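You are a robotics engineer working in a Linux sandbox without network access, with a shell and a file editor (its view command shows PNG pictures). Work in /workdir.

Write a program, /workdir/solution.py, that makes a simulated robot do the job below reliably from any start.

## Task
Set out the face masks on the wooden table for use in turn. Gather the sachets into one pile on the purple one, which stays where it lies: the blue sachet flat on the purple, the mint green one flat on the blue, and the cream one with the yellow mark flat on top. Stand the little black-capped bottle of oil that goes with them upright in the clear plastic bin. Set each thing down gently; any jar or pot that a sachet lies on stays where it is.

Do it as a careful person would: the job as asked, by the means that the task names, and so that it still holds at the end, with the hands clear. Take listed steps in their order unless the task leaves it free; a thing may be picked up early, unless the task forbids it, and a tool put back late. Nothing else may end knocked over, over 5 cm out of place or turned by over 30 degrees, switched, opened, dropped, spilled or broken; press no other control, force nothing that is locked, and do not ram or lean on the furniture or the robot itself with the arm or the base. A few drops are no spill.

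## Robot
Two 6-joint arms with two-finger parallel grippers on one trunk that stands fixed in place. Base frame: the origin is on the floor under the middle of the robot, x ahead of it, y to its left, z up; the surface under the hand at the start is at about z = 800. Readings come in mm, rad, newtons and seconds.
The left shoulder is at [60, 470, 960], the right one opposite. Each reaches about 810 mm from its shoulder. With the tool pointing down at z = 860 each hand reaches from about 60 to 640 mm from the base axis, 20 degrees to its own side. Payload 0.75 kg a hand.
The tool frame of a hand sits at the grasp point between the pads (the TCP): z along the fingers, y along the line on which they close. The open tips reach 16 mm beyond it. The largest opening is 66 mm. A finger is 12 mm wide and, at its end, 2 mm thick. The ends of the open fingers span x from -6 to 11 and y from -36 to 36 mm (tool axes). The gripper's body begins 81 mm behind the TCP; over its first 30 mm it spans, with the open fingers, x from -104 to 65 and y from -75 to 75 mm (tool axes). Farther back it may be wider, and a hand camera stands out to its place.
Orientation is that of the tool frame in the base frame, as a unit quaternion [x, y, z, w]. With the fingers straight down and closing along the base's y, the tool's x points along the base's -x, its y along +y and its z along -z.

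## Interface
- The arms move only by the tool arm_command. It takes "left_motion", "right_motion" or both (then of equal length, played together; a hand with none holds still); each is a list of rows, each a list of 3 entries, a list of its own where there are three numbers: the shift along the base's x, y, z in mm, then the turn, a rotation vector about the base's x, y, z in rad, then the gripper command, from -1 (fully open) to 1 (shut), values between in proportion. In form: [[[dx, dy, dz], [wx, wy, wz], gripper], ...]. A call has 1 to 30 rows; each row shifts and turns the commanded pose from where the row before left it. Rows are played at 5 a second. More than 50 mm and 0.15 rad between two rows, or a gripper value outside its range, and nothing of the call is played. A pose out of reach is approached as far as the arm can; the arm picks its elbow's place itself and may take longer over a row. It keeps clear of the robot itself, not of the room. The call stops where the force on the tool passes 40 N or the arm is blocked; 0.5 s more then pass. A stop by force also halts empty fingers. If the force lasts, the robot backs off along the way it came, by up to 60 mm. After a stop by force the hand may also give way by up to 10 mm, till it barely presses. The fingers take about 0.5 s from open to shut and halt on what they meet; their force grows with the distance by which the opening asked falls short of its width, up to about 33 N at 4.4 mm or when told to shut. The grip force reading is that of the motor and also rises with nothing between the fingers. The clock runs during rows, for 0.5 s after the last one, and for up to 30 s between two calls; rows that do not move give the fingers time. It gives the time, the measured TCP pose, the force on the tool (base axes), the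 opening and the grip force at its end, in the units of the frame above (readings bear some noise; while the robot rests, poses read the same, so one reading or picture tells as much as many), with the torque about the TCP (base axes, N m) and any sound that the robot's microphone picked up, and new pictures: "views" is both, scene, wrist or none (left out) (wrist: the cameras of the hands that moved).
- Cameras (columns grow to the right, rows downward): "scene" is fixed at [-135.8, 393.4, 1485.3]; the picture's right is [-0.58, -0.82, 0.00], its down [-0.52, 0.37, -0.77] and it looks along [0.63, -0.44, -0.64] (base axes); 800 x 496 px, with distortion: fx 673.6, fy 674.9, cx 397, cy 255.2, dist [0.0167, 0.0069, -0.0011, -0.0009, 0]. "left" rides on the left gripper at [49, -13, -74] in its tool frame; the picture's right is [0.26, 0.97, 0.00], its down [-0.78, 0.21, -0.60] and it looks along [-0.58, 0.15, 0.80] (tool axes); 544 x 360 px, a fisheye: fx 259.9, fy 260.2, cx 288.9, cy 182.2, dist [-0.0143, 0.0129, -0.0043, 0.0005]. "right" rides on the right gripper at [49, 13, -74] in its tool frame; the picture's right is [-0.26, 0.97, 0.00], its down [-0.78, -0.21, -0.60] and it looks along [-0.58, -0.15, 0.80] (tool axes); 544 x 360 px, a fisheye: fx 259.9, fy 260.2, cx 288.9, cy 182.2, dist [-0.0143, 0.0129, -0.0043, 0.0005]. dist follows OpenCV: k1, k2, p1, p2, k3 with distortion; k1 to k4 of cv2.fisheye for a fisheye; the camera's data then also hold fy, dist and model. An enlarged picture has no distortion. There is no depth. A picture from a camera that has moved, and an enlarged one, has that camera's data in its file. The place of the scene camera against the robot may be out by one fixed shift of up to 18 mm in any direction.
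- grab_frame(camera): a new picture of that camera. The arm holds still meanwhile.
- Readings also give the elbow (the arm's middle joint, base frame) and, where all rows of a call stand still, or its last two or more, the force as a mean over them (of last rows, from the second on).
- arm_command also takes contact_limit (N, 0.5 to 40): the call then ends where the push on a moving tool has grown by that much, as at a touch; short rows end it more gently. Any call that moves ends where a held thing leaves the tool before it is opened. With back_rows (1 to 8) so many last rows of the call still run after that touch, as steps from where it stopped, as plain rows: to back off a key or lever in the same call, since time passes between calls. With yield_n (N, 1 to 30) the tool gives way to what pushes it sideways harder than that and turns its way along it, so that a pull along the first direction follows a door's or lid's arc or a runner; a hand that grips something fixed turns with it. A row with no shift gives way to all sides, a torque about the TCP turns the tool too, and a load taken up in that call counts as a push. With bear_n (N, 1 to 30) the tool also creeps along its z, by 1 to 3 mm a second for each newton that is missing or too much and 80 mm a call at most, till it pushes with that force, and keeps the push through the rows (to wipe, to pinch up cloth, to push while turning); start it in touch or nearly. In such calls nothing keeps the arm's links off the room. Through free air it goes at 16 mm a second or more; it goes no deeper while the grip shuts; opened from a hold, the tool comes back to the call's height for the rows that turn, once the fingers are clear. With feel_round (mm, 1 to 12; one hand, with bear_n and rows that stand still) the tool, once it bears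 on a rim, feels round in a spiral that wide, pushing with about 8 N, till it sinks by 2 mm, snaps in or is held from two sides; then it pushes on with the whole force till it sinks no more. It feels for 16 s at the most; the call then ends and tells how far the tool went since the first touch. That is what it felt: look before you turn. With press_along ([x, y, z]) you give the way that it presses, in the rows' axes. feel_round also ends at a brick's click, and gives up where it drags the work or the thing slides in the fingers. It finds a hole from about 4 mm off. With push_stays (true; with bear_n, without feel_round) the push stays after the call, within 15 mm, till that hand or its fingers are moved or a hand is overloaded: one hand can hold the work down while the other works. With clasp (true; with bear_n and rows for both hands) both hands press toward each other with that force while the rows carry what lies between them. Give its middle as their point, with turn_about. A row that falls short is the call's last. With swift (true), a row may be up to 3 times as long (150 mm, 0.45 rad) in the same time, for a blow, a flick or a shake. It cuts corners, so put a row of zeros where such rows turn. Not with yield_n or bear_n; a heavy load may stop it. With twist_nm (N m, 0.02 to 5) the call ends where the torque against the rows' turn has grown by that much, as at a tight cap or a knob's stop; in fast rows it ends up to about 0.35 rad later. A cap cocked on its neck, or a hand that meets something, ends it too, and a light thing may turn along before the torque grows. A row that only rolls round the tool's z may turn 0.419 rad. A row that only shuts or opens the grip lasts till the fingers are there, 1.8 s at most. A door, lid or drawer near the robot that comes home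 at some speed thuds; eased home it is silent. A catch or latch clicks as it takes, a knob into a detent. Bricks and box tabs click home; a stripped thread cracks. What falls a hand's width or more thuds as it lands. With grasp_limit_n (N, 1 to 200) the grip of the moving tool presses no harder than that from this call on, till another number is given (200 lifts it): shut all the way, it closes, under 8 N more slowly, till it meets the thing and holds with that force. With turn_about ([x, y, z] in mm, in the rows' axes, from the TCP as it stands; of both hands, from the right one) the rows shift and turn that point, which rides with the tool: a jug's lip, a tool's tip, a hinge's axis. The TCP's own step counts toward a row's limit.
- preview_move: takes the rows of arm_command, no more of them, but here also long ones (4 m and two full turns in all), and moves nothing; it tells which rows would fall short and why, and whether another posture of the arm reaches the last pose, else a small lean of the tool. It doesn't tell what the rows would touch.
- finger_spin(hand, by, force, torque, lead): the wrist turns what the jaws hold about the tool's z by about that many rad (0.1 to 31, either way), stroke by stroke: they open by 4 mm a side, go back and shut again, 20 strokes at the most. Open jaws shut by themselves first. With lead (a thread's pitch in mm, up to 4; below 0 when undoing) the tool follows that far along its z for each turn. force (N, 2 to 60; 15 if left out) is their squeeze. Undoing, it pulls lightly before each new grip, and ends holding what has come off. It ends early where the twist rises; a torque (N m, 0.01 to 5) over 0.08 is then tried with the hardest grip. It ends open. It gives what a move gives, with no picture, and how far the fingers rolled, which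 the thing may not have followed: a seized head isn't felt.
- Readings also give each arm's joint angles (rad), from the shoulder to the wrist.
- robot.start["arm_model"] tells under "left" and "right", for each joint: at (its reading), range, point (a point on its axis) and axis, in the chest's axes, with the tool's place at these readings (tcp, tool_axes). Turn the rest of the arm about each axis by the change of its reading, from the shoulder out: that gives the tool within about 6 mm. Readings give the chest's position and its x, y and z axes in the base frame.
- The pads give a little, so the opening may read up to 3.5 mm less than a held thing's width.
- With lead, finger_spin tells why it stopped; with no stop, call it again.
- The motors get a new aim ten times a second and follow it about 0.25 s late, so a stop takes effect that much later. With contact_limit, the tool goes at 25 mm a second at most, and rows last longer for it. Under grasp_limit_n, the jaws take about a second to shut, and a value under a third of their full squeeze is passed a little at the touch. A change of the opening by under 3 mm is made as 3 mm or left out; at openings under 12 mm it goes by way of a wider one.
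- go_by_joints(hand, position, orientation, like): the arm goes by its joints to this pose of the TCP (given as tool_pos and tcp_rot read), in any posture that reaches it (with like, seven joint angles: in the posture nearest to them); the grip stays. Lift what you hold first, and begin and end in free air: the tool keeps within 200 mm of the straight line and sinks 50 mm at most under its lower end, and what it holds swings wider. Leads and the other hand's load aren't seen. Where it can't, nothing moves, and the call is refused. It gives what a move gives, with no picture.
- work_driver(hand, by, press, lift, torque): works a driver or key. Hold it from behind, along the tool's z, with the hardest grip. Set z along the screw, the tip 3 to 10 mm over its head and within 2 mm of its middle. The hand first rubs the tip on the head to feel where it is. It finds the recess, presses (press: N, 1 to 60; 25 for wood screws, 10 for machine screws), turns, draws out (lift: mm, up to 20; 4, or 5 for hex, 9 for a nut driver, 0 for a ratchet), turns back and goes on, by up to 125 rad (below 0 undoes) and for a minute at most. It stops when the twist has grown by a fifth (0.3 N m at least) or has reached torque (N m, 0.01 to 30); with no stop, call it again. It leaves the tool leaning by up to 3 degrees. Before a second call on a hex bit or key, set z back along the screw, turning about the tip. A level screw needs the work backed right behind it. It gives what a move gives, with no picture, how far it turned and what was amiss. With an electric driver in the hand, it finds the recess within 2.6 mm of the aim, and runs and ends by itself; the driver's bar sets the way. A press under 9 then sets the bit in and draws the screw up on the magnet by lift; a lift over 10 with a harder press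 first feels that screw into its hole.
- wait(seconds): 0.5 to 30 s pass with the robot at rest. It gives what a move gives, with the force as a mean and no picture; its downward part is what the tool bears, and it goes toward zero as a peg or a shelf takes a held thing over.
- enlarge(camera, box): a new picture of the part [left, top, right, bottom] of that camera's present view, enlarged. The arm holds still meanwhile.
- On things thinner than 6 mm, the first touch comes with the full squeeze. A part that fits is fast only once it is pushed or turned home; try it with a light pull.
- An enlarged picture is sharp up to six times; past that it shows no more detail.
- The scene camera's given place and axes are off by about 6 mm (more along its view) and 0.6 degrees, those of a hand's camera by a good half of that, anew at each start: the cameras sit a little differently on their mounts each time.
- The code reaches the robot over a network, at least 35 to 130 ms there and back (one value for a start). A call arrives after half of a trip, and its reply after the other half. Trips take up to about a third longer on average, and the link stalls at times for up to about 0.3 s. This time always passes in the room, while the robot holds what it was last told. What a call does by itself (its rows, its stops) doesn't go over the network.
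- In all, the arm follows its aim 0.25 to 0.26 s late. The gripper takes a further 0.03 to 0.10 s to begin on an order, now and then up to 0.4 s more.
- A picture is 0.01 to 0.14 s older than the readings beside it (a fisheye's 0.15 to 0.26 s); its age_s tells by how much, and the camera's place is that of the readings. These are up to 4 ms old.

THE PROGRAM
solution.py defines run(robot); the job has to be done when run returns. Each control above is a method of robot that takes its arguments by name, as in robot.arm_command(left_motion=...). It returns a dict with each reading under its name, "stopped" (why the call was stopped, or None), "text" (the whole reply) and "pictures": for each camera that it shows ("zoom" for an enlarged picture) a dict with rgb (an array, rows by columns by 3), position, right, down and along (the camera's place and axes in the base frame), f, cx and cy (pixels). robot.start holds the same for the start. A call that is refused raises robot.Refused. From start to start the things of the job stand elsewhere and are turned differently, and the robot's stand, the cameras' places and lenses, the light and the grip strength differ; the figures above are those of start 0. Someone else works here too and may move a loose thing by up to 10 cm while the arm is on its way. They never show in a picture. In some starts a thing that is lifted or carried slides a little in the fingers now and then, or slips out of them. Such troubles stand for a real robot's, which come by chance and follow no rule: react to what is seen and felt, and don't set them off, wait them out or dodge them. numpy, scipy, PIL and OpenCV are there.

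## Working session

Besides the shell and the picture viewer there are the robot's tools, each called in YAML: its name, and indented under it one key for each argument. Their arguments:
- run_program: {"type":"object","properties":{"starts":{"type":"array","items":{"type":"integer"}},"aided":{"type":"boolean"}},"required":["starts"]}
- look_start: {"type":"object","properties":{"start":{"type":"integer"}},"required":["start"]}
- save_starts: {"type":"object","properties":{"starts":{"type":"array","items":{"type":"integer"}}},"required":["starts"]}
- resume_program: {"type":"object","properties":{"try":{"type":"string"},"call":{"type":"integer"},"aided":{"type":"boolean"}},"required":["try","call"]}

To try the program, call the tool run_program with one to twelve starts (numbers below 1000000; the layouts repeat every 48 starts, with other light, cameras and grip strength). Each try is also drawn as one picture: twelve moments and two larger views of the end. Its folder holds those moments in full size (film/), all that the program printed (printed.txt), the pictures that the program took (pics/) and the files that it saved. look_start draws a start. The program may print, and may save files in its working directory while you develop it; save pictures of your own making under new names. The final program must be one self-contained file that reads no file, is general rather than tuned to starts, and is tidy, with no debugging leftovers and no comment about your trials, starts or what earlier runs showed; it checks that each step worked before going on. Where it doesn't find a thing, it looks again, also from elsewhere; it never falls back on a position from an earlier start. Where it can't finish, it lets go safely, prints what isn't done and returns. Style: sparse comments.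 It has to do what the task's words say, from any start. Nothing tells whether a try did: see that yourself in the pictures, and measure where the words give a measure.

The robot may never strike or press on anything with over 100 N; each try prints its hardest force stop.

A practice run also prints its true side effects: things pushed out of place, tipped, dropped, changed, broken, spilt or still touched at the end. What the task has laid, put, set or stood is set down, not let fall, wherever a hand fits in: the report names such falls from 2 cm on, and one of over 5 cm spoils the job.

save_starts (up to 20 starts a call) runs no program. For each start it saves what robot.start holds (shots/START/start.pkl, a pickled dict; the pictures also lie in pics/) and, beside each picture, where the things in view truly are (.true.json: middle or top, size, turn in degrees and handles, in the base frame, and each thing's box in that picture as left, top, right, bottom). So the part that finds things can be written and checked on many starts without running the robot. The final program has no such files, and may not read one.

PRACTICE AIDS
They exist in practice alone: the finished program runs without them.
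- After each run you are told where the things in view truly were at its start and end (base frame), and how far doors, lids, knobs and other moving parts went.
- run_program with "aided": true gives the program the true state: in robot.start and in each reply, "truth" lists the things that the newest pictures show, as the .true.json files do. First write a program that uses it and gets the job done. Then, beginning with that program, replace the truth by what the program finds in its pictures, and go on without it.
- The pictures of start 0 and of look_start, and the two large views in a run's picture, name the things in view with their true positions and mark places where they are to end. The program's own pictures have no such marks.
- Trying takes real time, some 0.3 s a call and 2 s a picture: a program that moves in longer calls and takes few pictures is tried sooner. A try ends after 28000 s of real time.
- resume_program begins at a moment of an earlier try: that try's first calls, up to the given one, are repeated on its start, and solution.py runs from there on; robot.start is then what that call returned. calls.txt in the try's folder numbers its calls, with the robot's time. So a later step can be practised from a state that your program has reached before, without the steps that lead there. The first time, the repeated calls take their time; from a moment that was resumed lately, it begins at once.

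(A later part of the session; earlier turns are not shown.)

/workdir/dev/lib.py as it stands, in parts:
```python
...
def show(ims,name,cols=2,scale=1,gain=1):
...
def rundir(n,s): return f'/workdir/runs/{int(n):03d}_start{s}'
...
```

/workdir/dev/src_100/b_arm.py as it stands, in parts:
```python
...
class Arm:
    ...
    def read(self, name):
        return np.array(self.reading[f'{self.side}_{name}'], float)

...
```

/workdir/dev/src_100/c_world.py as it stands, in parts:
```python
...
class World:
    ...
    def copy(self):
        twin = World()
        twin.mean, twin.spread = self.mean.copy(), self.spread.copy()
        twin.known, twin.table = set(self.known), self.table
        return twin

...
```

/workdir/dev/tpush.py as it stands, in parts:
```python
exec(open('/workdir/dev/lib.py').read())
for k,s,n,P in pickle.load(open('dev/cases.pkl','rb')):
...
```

```bash
cd /workdir && cat src/d_plan.py
```

```text
# ---------------------------------------------------------------- planning

Solid = namedtuple('Solid', 'place half radius hollow', defaults=(False,))
PLATFORM = Solid(np.array([-120., 0., 783., 0.]), np.array([300., 620., 50.]), 0.)


def box_skin(*spans, pitch=13.):
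    axes = [np.linspace(a, b, int(abs(b - a) / pitch) + 2) for a, b in spans]
    grid = np.stack(np.meshgrid(*axes, indexing='ij'), -1)
    inner = np.zeros(grid.shape[:3], bool)
    inner[1:-1, 1:-1, 1:-1] = True
    return grid[~inner]


def body_skin(side):
    wrist = [[42 * np.cos(a), 42 * np.sin(a), z] for a in np.arange(16) * np.pi / 8 for z in range(-240, -140, 16)]
    return np.concatenate([box_skin((-23, 19), (-75, 75), (-99, -74)),
                           box_skin((-113, -42), (-22, 22), (-137, -90)),
                           box_skin((-42, 10), (-26, 26), (-137, -99)),
                           box_skin((19, 63), -OUTWARD[side] * np.array([4, 29]), (-98, -74)), wrist])


def finger_skin():
    tip = np.array([[x, y, TIP] for x in (-6, 0, 6) for y in (0, 2)])
    root = np.array([[x, y, -48] for x in (-28, 0, 26) for y in (6, 26)])
    return np.concatenate([*np.linspace(tip, root, 7), root - 13 * UP, root - 26 * UP])


BODY = {side: body_skin(side) for side in SHOULDER}
FINGER = finger_skin()


def cylinder(centre, radius, height):
    return Solid(np.r_[centre[:2], TABLE + height / 2, 0.], np.array([radius, radius, height / 2]), radius)


def stand_under(place):
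    return cylinder(place, STAND_RADIUS, place[2] - SACHET[2] - TABLE)


def slab(place):
    """A sachet, thickened downwards so that nothing planned slips through it."""
    return Solid(place - [0, 0, 10, 0], SACHET + 10 * UP, 8.)


def clearance(points, solids):
    points = points.reshape(-1, 3)
    points = points[points[:, 2] < TABLE + 150]
    least = 50.
    for solid in solids:
        local = np.abs((points - solid.place[:3]) @ about(2, solid.place[3]))
        local = local[(local < solid.half + least).all(1)]
        if len(local):
            sideways = rim_distance(local, solid.half, solid.radius)
            if solid.hollow:
                sideways = np.abs(sideways + 3) - 3
            gaps = np.stack([sideways, local[:, 2] - solid.half[2]], 1)
            least = min(least, (norm(np.maximum(gaps, 0)) + np.minimum(gaps.max(1), 0)).min())
    return least


def squeeze(margin, least, ample, give=0.):
    """The cost of a margin: nothing when ample, 10 at the least, then steeply more for as far as things give."""
    if margin < least - give:
        return np.inf
    return 10 * (max(ample - margin, 0) / (ample - least)) ** 2 + max(least - margin, 0)


def room_cost(side, joints, openings, solids, ample=22):
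    elbow, wrist, axes = links(side, joints)
    tcp = wrist + HAND * axes[..., 2]
    finger = FINGER + np.multiply.outer(openings / 2, [0, 1, 0])[:, None]
    fingers = np.concatenate([finger, finger * [1, -1, 1]], 1) @ np.swapaxes(axes, 1, 2) + tcp[:, None]
    body = BODY[side] @ np.swapaxes(axes, 1, 2) + tcp[:, None]
    forearm = np.linspace(wrist, elbow, 8) - 40 * UP
    cost = squeeze(body[..., 2].min() - TABLE, 6, 16)
    if np.isfinite(cost):
        cost += max(squeeze(clearance(part, solids), 4, ample, give)
                    for part, give in ((body, 0), (forearm, 0), (fingers, 7)))
    return cost


def way_cost(hold, way, solids):
    way = refine(way, 20, .15)
    joints, span = inverse(hold.side, *poses(hold, way))
    if len(way) > 1 and np.abs(np.diff(joints, axis=0)).max() > 1.1:
        return np.inf
    cost = (squeeze(600 - span.max(), 0, 25) + squeeze(joints[:, 4].min(), .2, .45)
            + squeeze(min((joints - LOW).min(), (HIGH - joints).min()), .08, .25))
    return cost + room_cost(hold.side, joints, way[:, 5], solids) if np.isfinite(cost) else cost


def cheapest(options, count=1):
    """The best of (prior cost, function giving further cost and result), working out as few as possible."""
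    found = []
    for prior, work_out in sorted(options, key=lambda option: option[0]):
        if len(found) >= count and prior >= found[count - 1][0]:
            break
        cost, result = work_out()
        if np.isfinite(cost):
            found = sorted(found + [(prior + cost, result)], key=lambda item: item[0])
    return found[:count]


def bearing(side, point):
    return np.arctan2(point[1] - SHOULDER[side][1], point[0] - SHOULDER[side][0])


def within_reach(hold, point, span=575.):
    """The waypoint, drawn level towards the shoulder if the arm would be stretched there."""
    tcp, axes = poses(hold, point)
    wrist = tcp - HAND * axes[:, 2] - SHOULDER[hold.side]
    excess = norm(wrist[:2]) - np.sqrt(max(span ** 2 - wrist[2] ** 2, 0))
    return shifted(point, -max(excess, 0) * level(np.arctan2(wrist[1], wrist[0])))


def carry(hold, start, end, solids):
    """The cheaper way round from one raised waypoint to another: its cost and the whole turns added to the heading."""
    near = start[3] + wrap(end[3] - start[3])
    ways = []
    for heading in (near, near - 2 * np.pi * np.sign(near - start[3])):
        way = refine([start, np.r_[end[:3], heading, end[4:]]], 60, .4)
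        way = np.array([start] + [within_reach(hold, point) for point in way[1:]])
        ways.append((way_cost(hold, way, solids) + .5 * abs(heading - start[3]), way))
    return min(ways, key=lambda item: item[0])


Grasp = namedtuple('Grasp', 'hold angle pitch hang draw')
Lay = namedtuple('Lay', 'turn pitch hang slide offset')
SHEET = np.stack(np.meshgrid(np.linspace(-79, 79, 14), np.linspace(-57.5, 57.5, 11), 0.), -1).reshape(-1, 3)
BITE, SLIP = 33., 3.


def spans(angle):
    """On a line through a sachet's middle, how far the rim and the pinch lie behind, and the foremost point ahead."""
    shares = np.abs(level(angle)[:2]) + 1e-9
    rim = min(*SACHET[:2] / shares, 95)
    return rim, rim - BITE, (SACHET[:2] - 4) @ shares + 4


def draw_needed(angle, place, stand):
    """How far a sachet has to be drawn off its stand for a finger to fit under it by the whole bite."""
    draw = STAND_RADIUS + 2.5 - spans(angle)[1] - (stand - place)[:3] @ level(place[3] + angle)
    return draw if draw > 2 else 0.


def carry_height(grasp):
    return TABLE + 125 + sum(spans(grasp.angle)[1:])


def pinch_way(grasp, place, back):
    """Waypoints that put one finger under a sachet's rim, up to `back` from its middle, and raise the rim."""
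    heading, rim = place[3] + grasp.angle, spans(grasp.angle)[0]
    ahead = level(heading)
    across = ahead * np.sin(grasp.pitch) + UP * np.cos(grasp.pitch)

    def lower_tip(forward, rise, opening):
        tip = place[:3] + ahead * (forward - back) + UP * rise
        return waypoint(tip + across * opening / 2, heading, grasp.pitch, opening)

    inside = lower_tip(0, -8 - (rim - back) * np.tan(grasp.pitch - 5 * DEG) - .15 * (rim - SACHET[1]), 46)
    return np.array([shifted(inside, -ahead * (rim - back + 12)), inside, lower_tip(-1.5, 2, 26), lower_tip(1, 16, 14)])


def grasp_way(grasp, place):
    """Waypoints from above to the first pinch (0 to 5), and on up till the sachet hangs."""
    heading, (_, back, front) = place[3] + grasp.angle, spans(grasp.angle)
    ahead, entry = level(heading), pinch_way(grasp, place, back + grasp.draw)
    pinch = place[:3] - ahead * (back + grasp.draw)
    rise = .7 * (back + grasp.draw + STAND_RADIUS)
    tipped = waypoint(pinch + UP * rise + ahead * 14, heading, grasp.pitch + 16 * DEG, PINCH)
    hanging = waypoint(pinch + UP * (back + front + 36) + ahead * 20, heading, grasp.hang, PINCH)
    high = shifted(hanging, UP * max(carry_height(grasp) - hanging[2], 0))
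    above = within_reach(grasp.hold, shifted(entry[0], UP * 130 - ahead * 25))
    return np.array([above, shifted(entry[0], UP * 60 - ahead * 8), *entry, tipped,
                     within_reach(grasp.hold, hanging), within_reach(grasp.hold, high)])


def draw_way(grasp, place):
    """Waypoints that draw the pinched sachet back (0, 1), let it down (to 4) and take it more deeply."""
    back, draw = spans(grasp.angle)[1], -grasp.draw * level(place[3] + grasp.angle)
    first, second = pinch_way(grasp, place, back + grasp.draw), pinch_way(grasp, place + np.r_[draw, 0], back)
    held = opened(first[3], PINCH)
    return np.array([held, shifted(held, 1.3 * draw - 6 * UP), shifted(first[2], 1.2 * draw),
                     shifted(second[1], draw), *second[1:]])


def droop(pitch):
    return np.interp(pitch / DEG, (30, 40, 70, 85), (48, 55, 80, 90)) * DEG


def glide(grasp, lay, pile):
    """How far the first sachet, let go steeply by a long side, glides on over the smooth purple one."""
    return np.interp(lay.pitch / DEG, (47, 57), (4, 18)) * np.sin(grasp.angle) ** 4 * (pile[2] < TABLE + 2 * SACHET[2])


def lay_way(grasp, lay, pile):
    """Waypoints that land the hanging sachet's far edge on the pile and swing it down flat, and its slope at each."""
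    heading, (_, back, front) = pile[3] + lay.turn, spans(grasp.angle)
    ahead, steepest = level(heading), droop(lay.hang)
    far, free = pile[:3] + lay.offset + ahead * (front - glide(grasp, lay, pile)) + UP * 7, back + front + SLIP

    def at(slope, short, length=free):
        pitch = np.interp(slope, (30 * DEG, steepest), (lay.pitch, lay.hang))
        tip = far - ahead * (short + length * np.cos(slope)) + UP * length * np.sin(slope)
        return waypoint(tip, heading, pitch, PINCH)

    slopes = np.r_[np.linspace(steepest, 30 * DEG, 4), np.linspace(30 * DEG, np.arcsin(25 / free), 4)[1:]]
    shorts = lay.slide * np.array([1, 1, 1, 1, .3, 0, 0]) + np.array([1, 1, 1, 1, 2, 3, 4]) * lay.pitch * 1.5
    near = within_reach(grasp.hold, at(steepest, shorts[0], free + 55), 590)
    high = within_reach(grasp.hold, shifted(near, UP * (carry_height(grasp) - near[2])))
    return np.array([high, near, *map(at, slopes, shorts)]), np.r_[steepest, steepest, slopes]


def release_way(hold, last):
    ahead, pitch = level(last[3]), last[4]
    loose = opened(shifted(last, 12 * (ahead * np.sin(pitch) + UP * np.cos(pitch))), 24)
    drawn = shifted(loose, -ahead * (BITE + 4) - 12 * UP)
    return np.array([last, loose, drawn, shifted(drawn, UP * 70 - ahead * 15),
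                     within_reach(hold, shifted(drawn, UP * 150 - ahead * 20))])


def sheet_points(grasp, way, slopes):
    grid = SHEET @ about(2, grasp.angle) + [spans(grasp.angle)[1], 0, 0]
    rows = refine(np.c_[way[:, :4], slopes], 15, .15)
    return grid @ np.swapaxes(about(2, rows[:, 3]) @ about(1, rows[:, 4]), 1, 2) + rows[:, None, :3]


def leeway(side, pile, solids):
    """Small shifts of a lay, away from what hems the pile in or towards the arm, and their costs."""
    angles = np.arange(16) * np.pi / 8
    ring = np.r_[pile[:2], TABLE + 50] + [42 * level(angle) for angle in angles]
    away = angles[np.argmax([clearance(ring + 20 * level(angle), solids) for angle in angles])]
    shifts = [*product((0, 12, 20, 26, 32), [away]), (20, away - .8), (20, away + .8), (-13, bearing(side, pile))]
    return [(length * level(angle), length ** 2 / 42) for length, angle in shifts]


def lay_options(grasp, pile, solids):
    def arc(lay):
        way, slopes = lay_way(grasp, lay, pile)
        cost = way_cost(grasp.hold, way[2:3], solids)
        if np.isfinite(cost):
            # A corner that catches on the way down turns the sachet in the fingers, so that part needs more room.
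            cost = max(squeeze(clearance(sheet_points(grasp, way[part], slopes[part]), solids), least, 18, least + 7)
                       for part, least in ((np.s_[:3], 6), (np.s_[2:], 0)))
        if np.isfinite(cost):
            cost += way_cost(grasp.hold, np.r_[way, release_way(grasp.hold, way[-1])[1:]], solids)
        return cost, lay

    def work_out(lay):
        found = []
        if np.isfinite(way_cost(grasp.hold, release_way(grasp.hold, lay_way(grasp, lay, pile)[0][-1])[:3], solids)):
            found = cheapest([(slide / 4.5 + 1.5 * (hang < 60 * DEG),
                               partial(arc, lay._replace(hang=hang, slide=slide)))
                              for hang, slide in product({68 * DEG, lay.pitch + DEG}, (0, 20, 45))])
        return found[0] if found else (np.inf, None)

    options, side = [], grasp.hold.side
    for aside, (pitch, strain), (offset, shift_cost) in product(
            range(-100, 101, 10), ((38, 0), (47, .5), (57, 2), (67, 7)), leeway(side, pile, solids)):
        lay = Lay(bearing(side, pile) + aside * DEG - pile[3], pitch * DEG, pitch * DEG, 0, offset)
        askew = abs(wrap(lay.turn - grasp.angle, np.pi)) / DEG
        options.append((.12 * min(askew, 50) + strain + shift_cost, partial(work_out, lay)))
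    return options


def plan_lay(grasp, pile, solids):
    found = cheapest(lay_options(grasp, pile, solids))
    if not found:
        raise Trouble('there is no way to lay the sachet on the pile')
    return found[0][1]


def plan_sachet(place, stand, pile, around_place, around_pile, failed):
    def grasps(hold, angle):
        def work_out(grasp):
            way = np.r_[grasp_way(grasp, place)[:6], draw_way(grasp, place), grasp_way(grasp, place)[6:]]
            return way_cost(hold, way, around_place) + squeeze(BITE - grasp.draw, 11, 17), grasp

        return [(abs(pitch - 20) / 4 + (70 - hang) / 12,
                 partial(work_out, Grasp(hold, turned, pitch * DEG, hang * DEG, draw_needed(turned, place, stand))))
                for turned, pitch, hang in product((angle, angle + np.pi), (16, 20, 24, 29, 34), (70, 55, 42))]

    def work_out(hold, angle):
        best = np.inf, None
        takes = cheapest(grasps(hold, angle), 4)
        lays = cheapest(lay_options(takes[0][1], pile, around_pile), 4) if takes else []
        for (take_cost, grasp), (lay_cost, lay) in product(takes, lays):
            if take_cost + lay_cost < best[0]:
                cost = carry(hold, grasp_way(grasp, place)[-1], lay_way(grasp, lay, pile)[0][0], around_pile)[0]
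                best = min(best, (take_cost + lay_cost + cost, (grasp, lay)), key=lambda item: item[0])
        return best

    angles = {90: 0, 78: 2, 102: 2, 66: 4, 114: 4, 0: 4, 14: 6, 166: 6, 36: 7, 144: 7}
    options = []
    for side, camera, (angle, prior) in product(SHOULDER, (1, -1), angles.items()):
        hold, angle = Hold(side, -camera * OUTWARD[side] * np.pi / 2), angle * DEG
        repeats = sum(old.hold == hold and abs(wrap(old.angle - angle, np.pi)) < 5 * DEG for old in failed)
        options.append((prior + (camera < 0) + 6 * repeats, partial(work_out, hold, angle)))
    found = cheapest(options)
    if not found:
        raise Trouble('there is no way to take the sachet to the pile')
    return found[0][1]


Push = namedtuple('Push', 'hold heading pitch spot stroke outcome')
FINGERTIP, RUN_UP, GYRATION = 9., 14., 70.


def push_way(push, place):
    """Waypoints that set the fingertips down beside a laid sachet (0 to 2), push its edge and leave it."""
    tip = placed(place, push.spot)
    rise = tip[2] - TABLE - 1.5 - 4.5 * np.cos(push.pitch)
    tip += rise * (level(push.heading) / np.tan(push.pitch) - UP)
    first, stroke = waypoint(tip, push.heading, push.pitch, 5), about(2, place[3]) @ push.stroke
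    clear = shifted(first, stroke * (1 - 10 / norm(stroke)))
    return np.array([within_reach(push.hold, shifted(first, 150 * UP)), shifted(first, 40 * UP), first,
                     shifted(first, stroke), clear, shifted(clear, 40 * UP),
                     within_reach(push.hold, shifted(clear, 150 * UP))])


def strokes(place, base, solids):
    """Pushes on a sachet's edge that stop short of the one beneath: the cost, spot, stroke and outcome, best first."""
    found, wanted = [], (base - place)[:3] * [1, 1, 0] @ about(2, place[3])
    for (point, normal), slant in product(zip(EDGE[::2], EDGE_NORMAL[::2]), (0, -.45, .45)):
        along = -about(2, slant) @ normal
        drift = (GYRATION ** 2 * along + point * (point @ along)) / (GYRATION ** 2 + point @ point)
        spin, touch, best = np.cross(point, drift)[2] / GYRATION ** 2, point + FINGERTIP * normal, []
        for length in np.arange(-RUN_UP, drift @ wanted / (drift @ drift), 2):
            tip = placed(place, touch + length * along)
            if rim_distance((tip - base[:3]) @ about(2, base[3]), SACHET, 8) < FINGERTIP:
                break
            if length > 8 and drift @ along > .8:
                outcome = np.r_[placed(place, length * drift), place[3] + length * spin]
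                if clearance(placed(outcome, EDGE), solids) < 1:
                    break
                cost = norm(wanted - length * drift) + 40 * abs(length * spin) + 3 * abs(slant)
                best = [(cost, touch - RUN_UP * along, (RUN_UP + length) * along, outcome)]
        found += best
    return sorted(found, key=lambda item: item[0])


def plan_push(place, base, solids):
    """A push that brings a laid sachet nearer to the middle of the one beneath, if one is worth the trouble."""
    def work_out(push):
        return way_cost(push.hold, push_way(push, place), solids) / 2, push

    options = []
    for (cost, *stroke), side, roll, aside, pitch in product(
            strokes(place, base, solids)[:10], SHOULDER, (90, -90), range(-60, 61, 20), (85, 72, 60, 50, 40)):
        push = Push(Hold(side, roll * DEG), bearing(side, place) + aside * DEG, pitch * DEG, *stroke)
        options.append((cost + abs(aside) / 30 + (85 - pitch) / 12, partial(work_out, push)))
    found = cheapest(options)
    return found[0][1] if found and found[0][0] < norm((base - place)[:2]) + 3 else None


Reach = namedtuple('Reach', 'hold heading pitch offset')
ON_THE_SPOT = np.zeros((1, 3))
IN_THE_BIN = np.array([[x, y, 0.] for x in (0, -25, 25, -50, 50) for y in (0, -25, 25)])


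def lying(bottle):
    return bottle[2] > TABLE + BOTTLE_RADIUS / 2


def bottle_way(reach, place, slanted=False):
    """Waypoints down, or along the fingers, to where they are round a bottle at an offset from a place."""
    height = 28 + 12 * np.cos(reach.pitch)
    heading, pitch, offset, opening = reach.heading, reach.pitch, reach.offset + height * UP, WIDE
    if lying(place):
        offset, opening = np.array([height, 0, 2 + 6 * np.cos(pitch)]), 46
        heading, pitch = place[3] + reach.hold.roll % np.pi, pitch + 90 * DEG
    along = level(heading) * np.cos(pitch) - UP * np.sin(pitch)
    grip = waypoint(placed(place, offset) + TIP * along, heading, pitch, opening)
    near, far = (-85 * along, 30 * UP - 140 * along) if slanted else (90 * UP, 160 * UP)
    return np.array([within_reach(reach.hold, shifted(grip, far)), shifted(grip, near), grip])


def reach_options(hold, pitch, place, offsets, solids, slanted):
    def work_out(reach):
        return way_cost(hold, np.r_[bottle_way(reach, place, slanted), bottle_way(reach, place)[1::-1]], solids), reach

    ahead = bearing(hold.side, place)
    return [(abs(aside) / 25 + norm(offset) / 8, partial(work_out, Reach(hold, ahead + aside * DEG, pitch, offset)))
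            for aside, offset in product([0] if lying(place) else range(-90, 91, 15), offsets)]


def plan_put(take, goal, offsets, solids):
    found = cheapest(reach_options(take.hold, take.pitch, goal, offsets, solids, False))
    if not found:
        raise Trouble('there is no way to set the bottle down')
    return found[0][1]


def plan_bottle(foot, goal, offsets, solids, failed=()):
    """The cost of taking the bottle to a goal, and how to reach for it."""
    def work_out(hold, pitch):
        takes = cheapest(reach_options(hold, pitch, foot, ON_THE_SPOT, solids, True))
        puts = cheapest(reach_options(hold, pitch, goal, offsets, solids, False)) if takes else []
        if not puts:
            return np.inf, None
        (take_cost, take), (put_cost, put) = takes[0], puts[0]
        cost = carry(hold, bottle_way(take, foot)[0], bottle_way(put, goal)[0], solids)[0]
        repeats = sum(old.hold == hold and old.pitch == pitch for old in failed)
        return take_cost + put_cost + cost + 6 * repeats, take

    rolls, pitches = (0, np.pi), (85, 72, 60, 50, 40)
    if lying(goal):
        rolls, pitches = (0, np.pi, np.pi / 2, -np.pi / 2), (0, -18, 18)
    elif lying(foot):
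        pitches = (60, 50, 40) if offsets is IN_THE_BIN else (60, 50, 40, 32, 25)
    found = cheapest([(1.5 * rank + abs(roll), partial(work_out, Hold(side, roll), pitch * DEG))
                      for side, roll, (rank, pitch) in product(SHOULDER, rolls, enumerate(pitches))])
    return found[0] if found else (np.inf, None)


def plan_relay(foot, goal, spots, solids, failed):
    """The cost, a reach and a free place at which to leave the bottle: for the other hand, or, if fallen, turned."""
    def work_out(stop, onward, offsets):
        cost, reach = plan_bottle(foot, stop, ON_THE_SPOT, solids, failed)
        if np.isfinite(cost):
            cost += plan_bottle(stop, onward, offsets, solids)[0]
        return cost, (reach, stop)

    room = np.array([clearance(spot + [[0, 0, 5], [0, 0, 45]], solids) for spot in spots])
    spots, room = spots[room > 38], room[room > 38]
    stretch = np.maximum(*(norm(spots - shoulder) for shoulder in SHOULDER.values()))
    options = []
    for rank, spot in enumerate(spots[np.argsort(stretch - 4 * room)[:40:4]]):
        options.append((5 * rank, partial(work_out, np.r_[spot, 0], goal, IN_THE_BIN)))
        for yaw in np.array([180, 135, 225, 90, 270]) * DEG if lying(foot) else ():
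            stop = np.r_[spot + BOTTLE_RADIUS * UP - BOTTLE_HEIGHT / 2 * level(yaw), yaw]
            options.append((5 * rank + 40, partial(work_out, stop, np.r_[spot, 0], ON_THE_SPOT)))
    found = cheapest(options)
    return (found[0][0], *found[0][1]) if found else (np.inf, None, None)


def viewpoints(side, target, distance):
    """The cost, side and joint angles of postures in which a hand's camera has the target in clear view."""
    hold, found = Hold(side, 0), []
    for pitch, aside, farther in product((88, 76, 64, 52), (0, 35, -35), (0, 50, 100)):
        point = waypoint(np.zeros(3), bearing(side, target) + aside * DEG, pitch * DEG, 66)
        axes = poses(hold, point)[1]
        sight = axes @ [-.22, 0, .975]
        point[:3] = target - sight * (distance + farther) - axes @ [49, -13 * OUTWARD[side], -74 - TIP]
        if point[2] > TABLE + 150:
            cost = way_cost(hold, point[None], ()) + (88 - pitch) / 6 + abs(aside) / 12 + farther / 20
            found.append((cost, side, inverse(side, *poses(hold, point))[0]))
    return [view for view in found if np.isfinite(view[0])]
```

```bash
cd /workdir && cat src/a_geom.py src/b_arm.py
```

```text
"""Piles the face mask sachets on the purple one and stands the oil bottle in the clear bin."""
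import re
from collections import deque, namedtuple
from contextlib import suppress
from functools import partial
from itertools import product

import cv2
import numpy as np
from scipy.spatial.transform import Rotation

# Sizes of the things, in mm. A thing's place is [x, y, z, yaw of its long side].
TABLE = 800.
SACHET = np.array([79., 57.5, 2.5])
STAND_HEIGHTS = (53., 95.)
STAND_RADIUS = 37.
BOTTLE_RADIUS, BOTTLE_HEIGHT = 16., 83.
CAP_RADIUS, CAP_HEIGHT = 12., 18.
BIN, BIN_FLOOR = np.array([103., 73., 37.5]), 3.
ORDER = ('purple', 'blue', 'mint', 'cream')

UP = np.array([0., 0., 1.])
DEG = np.pi / 180


class Trouble(Exception):
    """A step did not go as planned."""


def turn(vector):
    return Rotation.from_rotvec(vector).as_matrix()


def turn_of(matrix):
    return Rotation.from_matrix(matrix).as_rotvec()


def about(axis, angle):
    i, j = (axis + 1) % 3, (axis + 2) % 3
    matrix = np.zeros(np.shape(angle) + (3, 3))
    matrix[..., axis, axis] = 1
    matrix[..., i, i] = matrix[..., j, j] = np.cos(angle)
    matrix[..., j, i] = np.sin(angle)
    matrix[..., i, j] = -np.sin(angle)
    return matrix


def level(angle):
    return np.array([np.cos(angle), np.sin(angle), 0.])


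def wrap(angle, period=2 * np.pi):
    return (angle + period / 2) % period - period / 2


def norm(vector):
    return np.linalg.norm(vector, axis=-1)


def placed(place, points):
    return points @ about(2, place[3]).T + place[:3]


def lies_within(point, place, half):
    return (np.abs((point - place)[:3] @ about(2, place[3])) < half)[:2].all()


# ---------------------------------------------------------------- kinematics

UPPER_ARM, ELBOW_SKEW, FOREARM, HAND, TIP = 305.85, .1959, 300., 199.8, 15.
LOW = np.array([-3.054, -1.815, .035, -3.054, 0., -3.054])
HIGH = np.array([3.054, 1.2217, 2.75, 3.054, 2.199, 3.054])
SHOULDER = {'left': np.array([60., 470., 960.]), 'right': np.array([60., -470., 960.])}
SENSE = {'left': np.array([-1., 1, 1, -1, 1, -1]), 'right': np.ones(6)}
OUTWARD = {'left': 1, 'right': -1}


def links(side, joints):
    q = (joints * SENSE[side]).T
    waist = about(2, q[0])
    elbow = SHOULDER[side] + UPPER_ARM * (waist @ about(1, q[1] + ELBOW_SKEW))[..., 2]
    forearm = waist @ about(1, q[1] + q[2])
    return elbow, elbow + FOREARM * forearm[..., 2], forearm @ about(2, q[3]) @ about(1, q[4]) @ about(2, q[5])


def forward(side, joints):
    _, wrist, axes = links(side, joints)
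    return wrist + HAND * axes[..., 2], axes


def inverse(side, tcp, axes):
    """Joint angles for tool poses, and the wrist's distance from the shoulder."""
    wrist = tcp - HAND * axes[..., 2] - SHOULDER[side]
    x, y, z = wrist.T
    span = norm(wrist)
    bend = np.arccos(np.clip((span ** 2 - UPPER_ARM ** 2 - FOREARM ** 2) / (2 * UPPER_ARM * FOREARM), -1, 1))
    raised = np.arctan2(np.hypot(x, y), z) - np.arctan2(FOREARM * np.sin(bend), UPPER_ARM + FOREARM * np.cos(bend))
    waist = np.arctan2(y, x)
    m = np.swapaxes(about(2, waist) @ about(1, raised + bend), -1, -2) @ axes
    q = [waist, raised - ELBOW_SKEW, bend + ELBOW_SKEW, np.arctan2(m[..., 1, 2], m[..., 0, 2]),
         np.arccos(np.clip(m[..., 2, 2], -1, 1)), np.arctan2(m[..., 2, 1], -m[..., 2, 0])]
    return np.stack(q, -1) * SENSE[side], span


# A waypoint is [x, y, z of the fingertips' middle, heading, pitch below level, opening].
# A hold tells which hand is meant and how it is rolled about its fingers.
Hold = namedtuple('Hold', 'side roll')


def waypoint(tip, heading, pitch, opening):
    return np.array([*tip, heading, pitch, opening], float)


def shifted(point, shift):
    return point + np.r_[shift, 0, 0, 0]


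def opened(way, opening):
    return way * [1, 1, 1, 1, 1, 0] + [0, 0, 0, 0, 0, opening]


def poses(hold, way):
    axes = about(2, way[..., 3]) @ about(1, np.pi / 2 + way[..., 4]) @ about(2, hold.roll)
    return way[..., :3] - TIP * axes[..., 2], axes


def refine(way, step, swing):
    way = np.asarray(way)
    points = [way[:1]]
    for a, b in zip(way, way[1:]):
        count = int(max(norm(b[:3] - a[:3]) / step, np.abs(b[3:5] - a[3:5]).max() / swing)) + 1
        points.append(np.linspace(a, b, count + 1)[1:])
    return np.concatenate(points)


# ---------------------------------------------------------------- moving an arm

# The opening that holds a sachet lightly; under the full squeeze it would twist in the fingers.
PINCH = 1.6
# Fingers that shut any further than this on the bottle follow its shoulder when it slides, and squeeze it out.
CLASP = 2 * BOTTLE_RADIUS - 4
WIDE = 58.


class Arm:
    """One arm. Its joints truly stand `offsets` beyond their readings, and the hand a further `slack` away."""

    def __init__(self, robot, side):
        self.robot, self.side, self.reading = robot, side, robot.start
        self.offsets, self.slack, self.opening, self.wood_hues = np.zeros(6), np.zeros(3), 66., []
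        self.forget_aim()

    def forget_aim(self):
        self.aim, self.trend, self.bias, self.anchored = self.read_pose(), np.zeros(6), np.zeros(6), False

    def anchor(self):
        """Rows count from the commanded pose, which only a move by the joints makes known exactly."""
        tcp, axes = self.read_pose()
        inward = -level(bearing(self.side, tcp))
        for goal in (tcp + 20 * UP, tcp + 10 * UP + 20 * inward, tcp + 35 * inward, tcp):
            with suppress(self.robot.Refused):
                self.reading = self.robot.go_by_joints(
                    hand=self.side, position=goal.tolist(), orientation=Rotation.from_matrix(axes).as_quat().tolist(),
                    like=self.read('joint angles').tolist())
                self.aim, self.anchored = (goal, axes), True
                return

    def read(self, name):
        return np.array(self.reading[f'{self.side}_{name}'], float)

    def read_pose(self):
        return self.read('tool_pos'), Rotation.from_quat(self.read('tcp_rot')).as_matrix()

    def true_pose(self):
        tcp, axes = forward(self.side, self.joints + self.offsets)
        return tcp + self.slack, axes

    def point(self, hold):
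        """The waypoint at which the hand is."""
        tcp, axes = self.true_pose()
        _, across, along = (axes @ about(2, -hold.roll)).T
        heading = np.arctan2(-across[0], across[1])
        return waypoint(tcp + TIP * along, heading, np.arctan2(-along[2], along @ level(heading)), self.opening)

    @property
    def joints(self):
        return np.delete(self.read('joint angles'), 2)

    def lag(self, q):
        """How far friction and weight leave each joint from its command, given the way it last moved."""
        elbow, wrist, axes = links(self.side, q)
        weight = (wrist + 80 * axes[:, 2] - [SHOULDER[self.side], elbow]) @ level(q[0] * SENSE[self.side][0])
        rising = np.array([-3.3, .022 * weight[0] - 6, 0, -4, -4, -4])
        falling = np.array([2.5, .09 * weight[0], .036 * weight[1] + 5, 2.5, 2.5, 2.5])
        return (rising * (1 + self.trend) + falling * (1 - self.trend)) / 2000 + self.bias

    def play(self, aims, strict=True):
        """Leads the command through a list of (tcp, axes, opening); if strict, all of them have to be in reach."""
        steps, rows, (tcp, axes) = [], [], self.aim
        for goal, goal_axes, opening in aims:
            shift, swing = goal - tcp, turn_of(goal_axes @ axes.T)
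            count = int(max(norm(shift) / 48, norm(swing) / .145)) + 1
            steps += [(tcp + shift * t, turn(swing * t) @ axes, opening) for t in np.arange(1, count + 1) / count]
            rows += [[(shift / count).tolist(), (swing / count).tolist(), float(1 - opening / 33)]] * count
            tcp, axes = goal, goal_axes
        done = min(len(rows), 30)
        anchored, self.anchored = self.anchored, False
        self.reading = self.robot.arm_command(**{self.side + '_motion': rows[:done]})
        self.aim, self.opening, stop = steps[done - 1][:2], steps[done - 1][2], self.reading['stopped']
        short = 'out of reach' in self.reading['text']
        # A pad of a light pinch may lose touch for a moment, which the robot takes for a lost hold.
        unloaded = self.opening == PINCH and re.search(r'row (\d+).*left the tool', stop or '')
        if unloaded:
            self.trend, done = np.array([0., 1, 1, 0, 0, 0]), int(unloaded[1])
            self.aim = forward(self.side, self.joints - self.lag(self.joints) + self.bias)
        elif stop or short and strict:
            self.forget_aim()
            raise Trouble(f"the {self.side} arm stopped: {stop or 'out of reach'}")
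        else:
            self.anchored = anchored and not short
        if steps[done:]:
            self.play(steps[done:], strict)

    def follow(self, path, openings):
        aims, before = [], self.joints
        for q, opening in zip(path, openings):
            self.trend, before = np.clip(self.trend + (q - before) / .002, -1, 1), q
            aims.append((*forward(self.side, q - self.lag(q)), opening))
        self.play(aims)

    def settle(self, q):
        goal, goal_axes = forward(self.side, q)
        for _ in range(2):
            tcp, axes = forward(self.side, self.joints)
            if norm(tcp - goal) < 1.8 and norm(turn_of(axes @ goal_axes.T)) < .02:
                break
            miss = np.clip(self.joints - q, -.015, .015)
            self.bias += .7 * miss * (np.abs(self.trend) > .9)
            self.follow([q], [self.opening])

    def solve(self, hold, way):
        tcp, axes = poses(hold, way)
        joints, span = inverse(self.side, tcp - self.slack, axes)
        joints = joints - self.offsets
        joints[..., 2] = np.maximum(joints[..., 2], ELBOW_SKEW + .12)
        if span.max() > 606 or (joints < LOW).any() or (joints > HIGH).any():
            raise Trouble(f'the {self.side} arm cannot take up a planned pose')
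        return joints

    def go(self, hold, way, step=12., exact=False):
        """Goes along waypoints, the first being about where the hand is."""
        way = refine(way, step, step / 200)
        counts = np.abs(np.diff(self.solve(hold, way), axis=0)).max(1) // .12 + 1
        way = np.concatenate([way[:1]] + [np.linspace(a, b, int(n) + 1)[1:] for a, b, n in zip(way, way[1:], counts)])
        path = self.solve(hold, way)
        if np.abs(np.diff(np.r_[[self.joints], path], axis=0)).max() > .6:
            raise Trouble(f'the {self.side} wrist would have to flip')
        self.follow(path[1:], way[1:, 5])
        if exact:
            self.settle(path[-1])

    def swing(self, goal, opening, solids):
        """Goes by the joints, with the shoulder raised on the way as far as is needed to clear things."""
        if not self.anchored:
            self.anchor()
        count = int(np.abs(goal - self.joints).max() / .09) + 3
        straight, arch = np.linspace(self.joints, goal, count), np.sin(np.linspace(0, np.pi, count)) ** .6
        paths = [straight - np.outer(arch, [0, lift, 0, 0, 0, 0]) for lift in (.4, 0, .12, .25)]
        costs = [room_cost(self.side, path + self.offsets, np.full(count, 66.), solids, 45) for path in paths]
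        path = paths[np.argmin(np.add(costs, [.3, 0, .1, .2]))]
        self.bias[:], self.slack[:] = 0, 0
        self.follow(path[1:], np.linspace(self.opening, opening, count)[1:])

    def shift(self, vector, step):
        """Moves straight on from the last command, whatever the arm's lag."""
        (tcp, axes), count = self.aim, int(norm(vector) / step) + 1
        self.play([(tcp + vector * t, axes, self.opening) for t in np.arange(1, count + 1) / count], False)

    def grip(self, opening, rows=4):
        self.play([(*self.aim, value) for value in np.linspace(self.opening, opening, rows + 1)[1:]], False)

    def pinch(self):
        self.grip(PINCH, 1)
        for _ in range(2):
            if self.read('finger_force') > 10:
                self.grip(8, 1)
                self.grip(PINCH, 1)
        self.pause()
        if self.read('width') > PINCH + 2:
            raise Trouble('the fingers have not closed on the sachet')

    def lower(self, hold, point, step=7.):
        """Goes down in steps to a little below a waypoint, or till the hand is held up; tells the height left."""
        left = self.point(hold)[2] - point[2]
        last = shifted(point, left * UP)
        for height in np.arange(left - step, -2 * step, -step):
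            way = np.array([last, shifted(point, height * UP)])
            self.go(hold, way, step / 2)
            last, left = way[1], self.point(hold)[2] - point[2]
            if left > height + 11:
                break
        return left

    def release(self):
        self.grip(self.read('width') + 2, 1)
        self.grip(WIDE, 6)
        self.shift(130 * UP, 8)

    def pause(self, seconds=.5):
        self.reading = self.robot.wait(seconds=seconds)
        if self.reading['stopped']:
            self.forget_aim()

    def shoot(self):
        self.pause()
        return Shot(self.robot.grab_frame(camera=self.side)['pictures'][self.side], self)
```

```bash
cd /workdir && cat dev/lib.py | head -60; ls runs/101_start647/pics | grep png | tr '\n' ' '; sed -n 85,135p runs/101_start647/calls.txt | cut -c1-220
```

```text
import glob,json,pickle,time,os,sys
for f in sorted(glob.glob('/workdir/src/[a-y]_*.py')): exec(compile(open(f).read(),f,'exec'))
np.set_printoptions(suppress=True,precision=2,linewidth=170)
def name_truth(T):
    o={}; S=sorted({(tuple(t['centre']),t['yaw']) for t in T if t['name']=='face mask sachet' and 'centre' in t and 'yaw' in t})
    for c,y in S:
        n='blue' if c[2]>880 else 'purple' if c[2]<820 else 'mint' if 'cream' in o else 'cream'
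        o[n]=np.array([c[0],c[1],c[2]+.5,np.radians(y+90)])
    for t in T:
        if 'centre' not in t: continue
        if t['name']=='oil dropper bottle': o['bottle']=np.array([*t['centre'],0.])
        if t['name']=='clear organiser bin': o['bin']=np.array([*t['centre'],np.radians(t['yaw']+90)])
    return o
def truth(s):
    T=[]
    for c in ['scene','left','right']: T+=[t for t in json.load(open(f'/workdir/shots/{s%48}/pics/000_{c}.true.json'))['things'] if 'centre' in t]
    return name_truth(T)
def start(s): return pickle.load(open(f'/workdir/shots/{s}/start.pkl','rb'))
def show(ims,name,cols=2,scale=1,gain=1):
    ims=[np.clip(i.astype(float)*gain,0,255).astype(np.uint8) for i in ims]
    ims=[np.dstack([i]*3) if i.ndim==2 else i for i in ims]
    H=max(i.shape[0] for i in ims); W=max(i.shape[1] for i in ims)
    ims=[cv2.copyMakeBorder(i,0,H-i.shape[0],0,W-i.shape[1],cv2.BORDER_CONSTANT) for i in ims]
    while len(ims)%cols: ims.append(ims[0]*0)
    im=np.vstack([np.hstack(ims[i:i+cols]) for i in range(0,len(ims),cols)])
    if scale!=1: im=cv2.resize(im,None,fx=scale,fy=scale,interpolation=cv2.INTER_AREA)
    cv2.imwrite(f'/workdir/view/{name}.png',im[:,:,::-1])
def rundir(n,s): return f'/workdir/runs/{int(n):03d}_start{s}'
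def load(n,s):
    L=pickle.load(open(rundir(n,s)+'/log.pkl','rb'))
    F=[f for f in sorted(glob.glob(rundir(n,s)+'/pics/*.png'),key=lambda f:int(os.path.basename(f).split('_')[0])) if not os.path.basename(f).startswith('000')]
    for r,f in zip([r for r in L if r.get('pictures')],F): r['file']=f
    return L
def pic(n,s,rec,key=None):
    key=key or list(rec['pictures'])[0]
    c=dict(rec['pictures'][key]); c['rgb']=cv2.imread(rec['file'])[:,:,::-1].copy(); return c
class FakeArm(Arm):
    def __init__(s,side,reading): s.side=side; s.reading=reading; s.wood_hues=[]
def shots_of(n,s):
    L=load(n,s); out=[]; last=None
    for i,r in enumerate(L):
        if 'left_tool_pos' in r: last=r
        if r['call'] in('grab_frame','enlarge'):
            nx=L[i+1] if i+1<len(L) and L[i+1]['call']=='mark' else {}
            out.append((r,last,nx))
    return out
def scatter(series,title='',W=520,H=340,xl=None,yl=None):
    im=np.full((H,W,3),255,np.uint8); A=np.concatenate([np.array(p,float).reshape(-1,2) for p,c in series])
    xl=xl or (A[:,0].min(),A[:,0].max()+1e-9); yl=yl or (A[:,1].min(),A[:,1].max()+1e-9)
    f=lambda x,y:(int(40+(x-xl[0])/(xl[1]-xl[0])*(W-50)),int(H-20-(y-yl[0])/(yl[1]-yl[0])*(H-40)))
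    for t in np.linspace(0,1,6):
        x=xl[0]+t*(xl[1]-xl[0]); y=yl[0]+t*(yl[1]-yl[0])
        cv2.line(im,f(x,yl[0]),f(x,yl[1]),(225,)*3); cv2.line(im,f(xl[0],y),f(xl[1],y),(225,)*3)
        cv2.putText(im,'%.3g'%x,(f(x,0)[0]-14,H-5),0,.38,(0,0,0)); cv2.putText(im,'%.3g'%y,(1,f(0,y)[1]+4),0,.38,(0,0,0))
    for p,c in series:
        for x,y in np.array(p,float).reshape(-1,2): cv2.circle(im,f(x,y),2,c,-1)
    cv2.putText(im,title,(45,14),0,.5,(0,0,0)); return im
def why(hold,way,solids):
    way=refine(way,20,.15); j,span=inverse(hold.side,*poses(hold,way))
    elbow,wrist,axes=links(hold.side,j); tcp=wrist+HAND*axes[...,2]
000_left.png 000_right.png 000_scene.png 007_left.png 011_left.png 015_left.png 020_right.png 024_right.png 028_right.png 032_right.png 037_left.png 043_right.png 047_right.png 051_right.png 054_right.png 058_right.png 070_right.png 073_right.png 077_right.png 086_right.png 091_left.png 094_left.png 098_left.png 111_left.png 115_left.png 118_left.png 128_left.png 132_left.png 136_left.png 139_left.png 142_left.png 156_left.png 159_left.png 162_left.png 170_left.png 175_right.png 178_right.png 181_right.png 185_right.png 188_right.png 191_right.png 201_right.png 225_right.png 85 188.8 s arm_command
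86 189.8 s arm_command
87 191.0 s wait
88 195.2 s arm_command
89 196.3 s wait
90 196.5 s grab_frame
91 199.7 s arm_command
92 200.8 s wait
93 200.9 s grab_frame
94 203.0 s arm_command
95 204.1 s wait
96 204.2 s grab_frame
97 208.3 s arm_command
98 209.2 s arm_command
99 210.0 s arm_command
100 211.1 s arm_command
101 213.3 s arm_command
102 216.2 s arm_command
103 219.8 s arm_command
104 220.9 s wait
105 221.1 s grab_frame
106 222.8 s arm_command
107 223.9 s wait
108 224.0 s grab_frame
109 233.6 s arm_command
110 234.7 s wait
111 234.8 s grab_frame
112 237.2 s arm_command
113 238.3 s wait
114 238.4 s grab_frame
115 240.6 s arm_command
116 241.7 s wait
117 241.9 s grab_frame
118 243.5 s arm_command
119 245.1 s arm_command
120 246.2 s arm_command
121 247.3 s wait
122 249.1 s arm_command
123 251.5 s arm_command
124 253.4 s arm_command
125 254.2 s arm_command
126 255.3 s wait
127 261.0 s arm_command
128 262.1 s wait
129 262.2 s grab_frame
130 266.0 s arm_command
131 267.1 s wait
132 267.2 s grab_frame
133 269.3 s arm_command
134 270.4 s wait
135 270.6 s grab_frame
```

```bash
cd /workdir && ls dev; cat dev/mk.sh; cat dev/spy.py
```

```text
aid.py
arc.py
arc2.py
arm.py
base.py
bfalse.py
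bite.py
bpics.py
bpics2.py
brute.py
brute2.py
bs.npy
bseek.py
bsurvey.py
bsurvey2.py
calls.py
cases.pkl
cases.py
casts.npy
casts.py
deep.py
depthstat.py
e1.py
e2.py
e3.py
e4.py
e5.py
e6.py
ed.py
ends.py
fallen.py
fallen2.py
fallen3.py
final_058.py
final_067.py
final_072.py
final_093.py
final_100.py
fits.py
fitstat.py
fitstat2.py
fitstat3.py
fspan.py
gaps.py
giveup.py
gscore.py
hangs.py
heldpics.py
hook.py
justbottle.py
l1.py
l2.py
lagdata.py
layend.py
laystat.py
ld.py
lib.py
limit.py
lowgrip.py
miss_blue.py
mk.sh
nobottle.py
offs.py
only_blue.py
only_bottle.py
only_survey.py
pivot.py
plans.py
probe.py
rel.py
room0.py
room1.py
room2.py
seefilm.py
seepics.py
shift.py
side.py
soft.py
spy.py
spy_arc.py
spy_bite.py
spy_nudge.py
spy_push.py
spy_slide.py
src_015
src_019
src_022
src_030
src_033
src_039
src_047
src_057
src_058
src_067
src_072
src_093
src_100
stages.py
stages_fast.py
stagestat.py
strict.pkl
strict.py
survey_err.py
tb.py
theld.py
tlying.py
top.py
topple.py
topple_bin.py
tp2.py
tplan.py
tplan_pre.py
tpush.py
track.py
tsurvey.py
vis.py
whyplan.py
whyseek.py
wood.npy
woodstat.py
woodstat2.py
x1.py
x2.py
#!/bin/bash
cd /workdir; cat src/[a-y]_*.py "$@" dev/hook.py > solution.py; python -m py_compile solution.py


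def _spy():
    S=type('S',(),{})()
    def wrapm(cls,name,before=None,after=None):
        f=getattr(cls,name)
        def g(self,*a,**k):
            if before: before(self,*a,**k)
            r=f(self,*a,**k)
            if after: after(self,r,*a,**k)
            return r
        setattr(cls,name,g)
    def look(self,r,arm,watch=None,least=.4,**kw):
        w=self.world
        TAP.mark('look',side=arm.side,kw=dict(kw,watch=watch,load=bool(self.load)),ok=r,mean=w.mean.copy(),known=set(w.known),slack=self.shots[-1].slack,spread=w.spread.copy())
    wrapm(Job,'look',after=look)
    def misses(self,r,shot,name,sa,fitting,least):
        f=fitting/max(shot.open_edge(name,sa),36)
        if f<.5 or r: print('<%s%.2f w%.2f?%d>'%(name[:2],f,shot.share(shot.wood(),name,sa),TAP.n),end='')
    wrapm(Job,'misses',after=misses)
    wrapm(Job,'survey',after=lambda self,r: print('views',len(self.shots),end=''))
    def pick(self,name,g):
        print('\n'+name[:2],'%s%s f%d p%d'%(g.hold.side[0],'u' if g.hold.roll*OUTWARD[g.hold.side]<0 else 'd',round(g.angle/DEG)%180,round(g.pitch/DEG)),end=' ')
        TAP.mark('pick',name=name,grasp=tuple(g[1:]))
    wrapm(Job,'pick',pick)
    def lay(self,name,l,least):
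        S.job=self; S.h=self.world['purple'][3]+l.turn; S.g=self.load; S.yaw=S.h-self.load.angle; S.first=True; S.off=l.offset
        print('>%+d p%d/%d s%d'%(round(wrap(S.h)/DEG),round(l.pitch/DEG),round(l.hang/DEG),l.slide)+' o%d'%round(norm(l.offset))*int(norm(l.offset)>0),end=' ')
    wrapm(Job,'lay',lay)
    def check(self,r,name):
        t=(self.world['purple']+self.world[self.piled[-2]])/2+np.r_[S.off,0]; e=((self.world[name]-t)[:3]@about(2,S.h))[:2]; tw=wrap(self.world[name][3]-S.yaw,np.pi)/DEG
        print('(%d %d t%d)'%(*e.round(),round(tw)),end=' ')
        if S.first: TAP.mark('laid',name=name,e=e,tw=tw,angle=S.g.angle,side=S.g.hold.side,roll=S.g.hold.roll)
        S.first=False
    wrapm(Job,'check_sachet',after=check)
    wrapm(Job,'take_bottle',lambda self,r: print('\nbottle %s p%d'%(r.hold.side[0],round(r.pitch/DEG)),end=' '),lambda self,_,r: print('w%.1f'%self.arms[r.hold.side].read('width'),end=' '))
    wrapm(Arm,'lower',after=lambda self,r,*a: print('w%.1f dz%.0f'%(self.read('width'),r),end=' '))
    wrapm(Shot,'tint',after=lambda self,r,name,sa: print('T%.2f'%r,end=' ') if len(sa)==1 and not r<.2 else 0)
    _play=Arm.play
    def play(self,aims,*a):
        if 'left the tool' in (self.reading.get('stopped') or '') and self.opening==PINCH: print('~%d'%TAP.n,end=' ')
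        _play(self,aims,*a)
    Arm.play=play
    wrapm(Arm,'pinch',after=lambda self,r: print('w%.1f/%d'%(self.read('width'),self.read('finger_force')),end=' '))
    wrapm(Job,'back_off',lambda self: print('@%d'%TAP.n,end=' '))
_spy()
```

```bash
cd /workdir && cat > dev/pp.py <<'E'
exec(open('/workdir/dev/lib.py').read())
d=rundir(sys.argv[1],sys.argv[2]); ims=[]
for n in sys.argv[3:]:
    f=glob.glob(d+'/pics/%03d_*.png'%int(n))[0]; im=cv2.imread(f)[:,:,::-1].astype(float); im=np.clip(im*105/im.mean(),0,255).astype(np.uint8).copy()
    cv2.putText(im,n,(4,18),0,.6,(255,255,0),2); ims.append(im)
show(ims,'a',cols=3)
E
python dev/pp.py 101 647 94 98 111 115 118 128; cat src/c_world.py
```

```text
# ---------------------------------------------------------------- the estimate of the scene

SLOTS = {'left': slice(0, 12), 'right': slice(12, 24),
         **{name: slice(24 + 4 * i, 28 + 4 * i) for i, name in enumerate(ORDER + ('bottle', 'bin'))}}
ARM_DOUBT = [.02, .008, .01, .04, .03, .025] + [2.5] * 3 + [.005] * 3
SLACK_DOUBT = np.array([1.3] * 3 + [.004] * 3)


class World:
    """One Gaussian estimate of the arms' calibration and the things' places, bettered by each picture."""

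    def __init__(self):
        self.mean, self.known, self.table = np.zeros(48), set(), None
        self.spread = np.diag(np.r_[ARM_DOUBT, ARM_DOUBT, np.ones(24)] ** 2)

    def __getitem__(self, name):
        return self.mean[SLOTS[name]].copy()

    def put(self, name, place, doubt):
        slot = SLOTS[name]
        self.spread[slot], self.spread[:, slot] = 0, 0
        self.mean[slot], self.spread[slot, slot] = place, np.diag(np.square(doubt))
        self.known.add(name)

    def put_beside(self, name, place):
        """Notes a thing so that it shares in later corrections to the purple sachet's place."""
        self.put(name, place, [1, 1, 1, .01])
        own, other = np.r_[SLOTS[name]][:2], np.r_[SLOTS['purple']][:2]
        self.spread[own] += self.spread[other]
        self.spread[:, own] += self.spread[:, other]

    def copy(self):
        twin = World()
        twin.mean, twin.spread = self.mean.copy(), self.spread.copy()
        twin.known, twin.table = set(self.known), self.table
        return twin

    def doubt(self, name):
        return np.sqrt(self.spread.diagonal()[SLOTS[name]])

    @property
    def sachets(self):
        return {name: self[name] for name in ORDER if name in self.known}

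    def aim(self, shot):
        shot.slack = np.zeros(6)
        shot.calibrate(self[shot.side])
        span = np.clip(3 * self.doubt(shot.side)[3:6].max(), .025, .14)
        shot.slack = shot.align(self.sachets, span)
        shot.calibrate(self[shot.side])

    def update(self, shot, names, reaches=(16, 10, 5, 3)):
        """Fits the estimate to the outlines of the named things; tells for each which outline points fit."""
        if not names:
            return {}
        expected = np.r_[self.mean, np.zeros(6)]
        used = np.concatenate([np.r_[SLOTS[name]] for name in (shot.side, *names)] + [np.arange(48, 54)])
        firmness = np.diag(np.r_[np.zeros(48), SLACK_DOUBT ** -2])
        firmness[:48, :48] = np.linalg.inv(self.spread)

        def misses(trial):
            self.mean, shot.slack = trial[:48], trial[48:]
            shot.calibrate(self[shot.side])
            return [((shot.pixels(placed(self[name], EDGE[found])) - pixels) * normals).sum(1)
                    for name, (found, pixels, normals) in edges.items()]

        values = np.r_[self.mean, shot.slack]
        for reach in reaches:
            edges = {name: shot.sachet_edges(name, self.sachets, reach) for name in names}
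            for _ in range(3):
                miss = np.concatenate(misses(values))
                slope = np.zeros((54, len(miss)))
                slope[used] = [(np.concatenate(misses(values + step)) - miss) / 1e-5
                               for step in np.eye(54)[used] * 1e-5]
                weighted = slope / (1 + (5 * miss / reach) ** 2)
                curvature = firmness + weighted @ slope.T
                values = values - np.linalg.solve(curvature, weighted @ miss + firmness @ (values - expected))
            left_over = misses(values)
        self.spread = np.linalg.inv(curvature)[:48, :48]
        return {name: edges[name][0][np.abs(miss) < 1.2] for name, miss in zip(names, left_over)}
```

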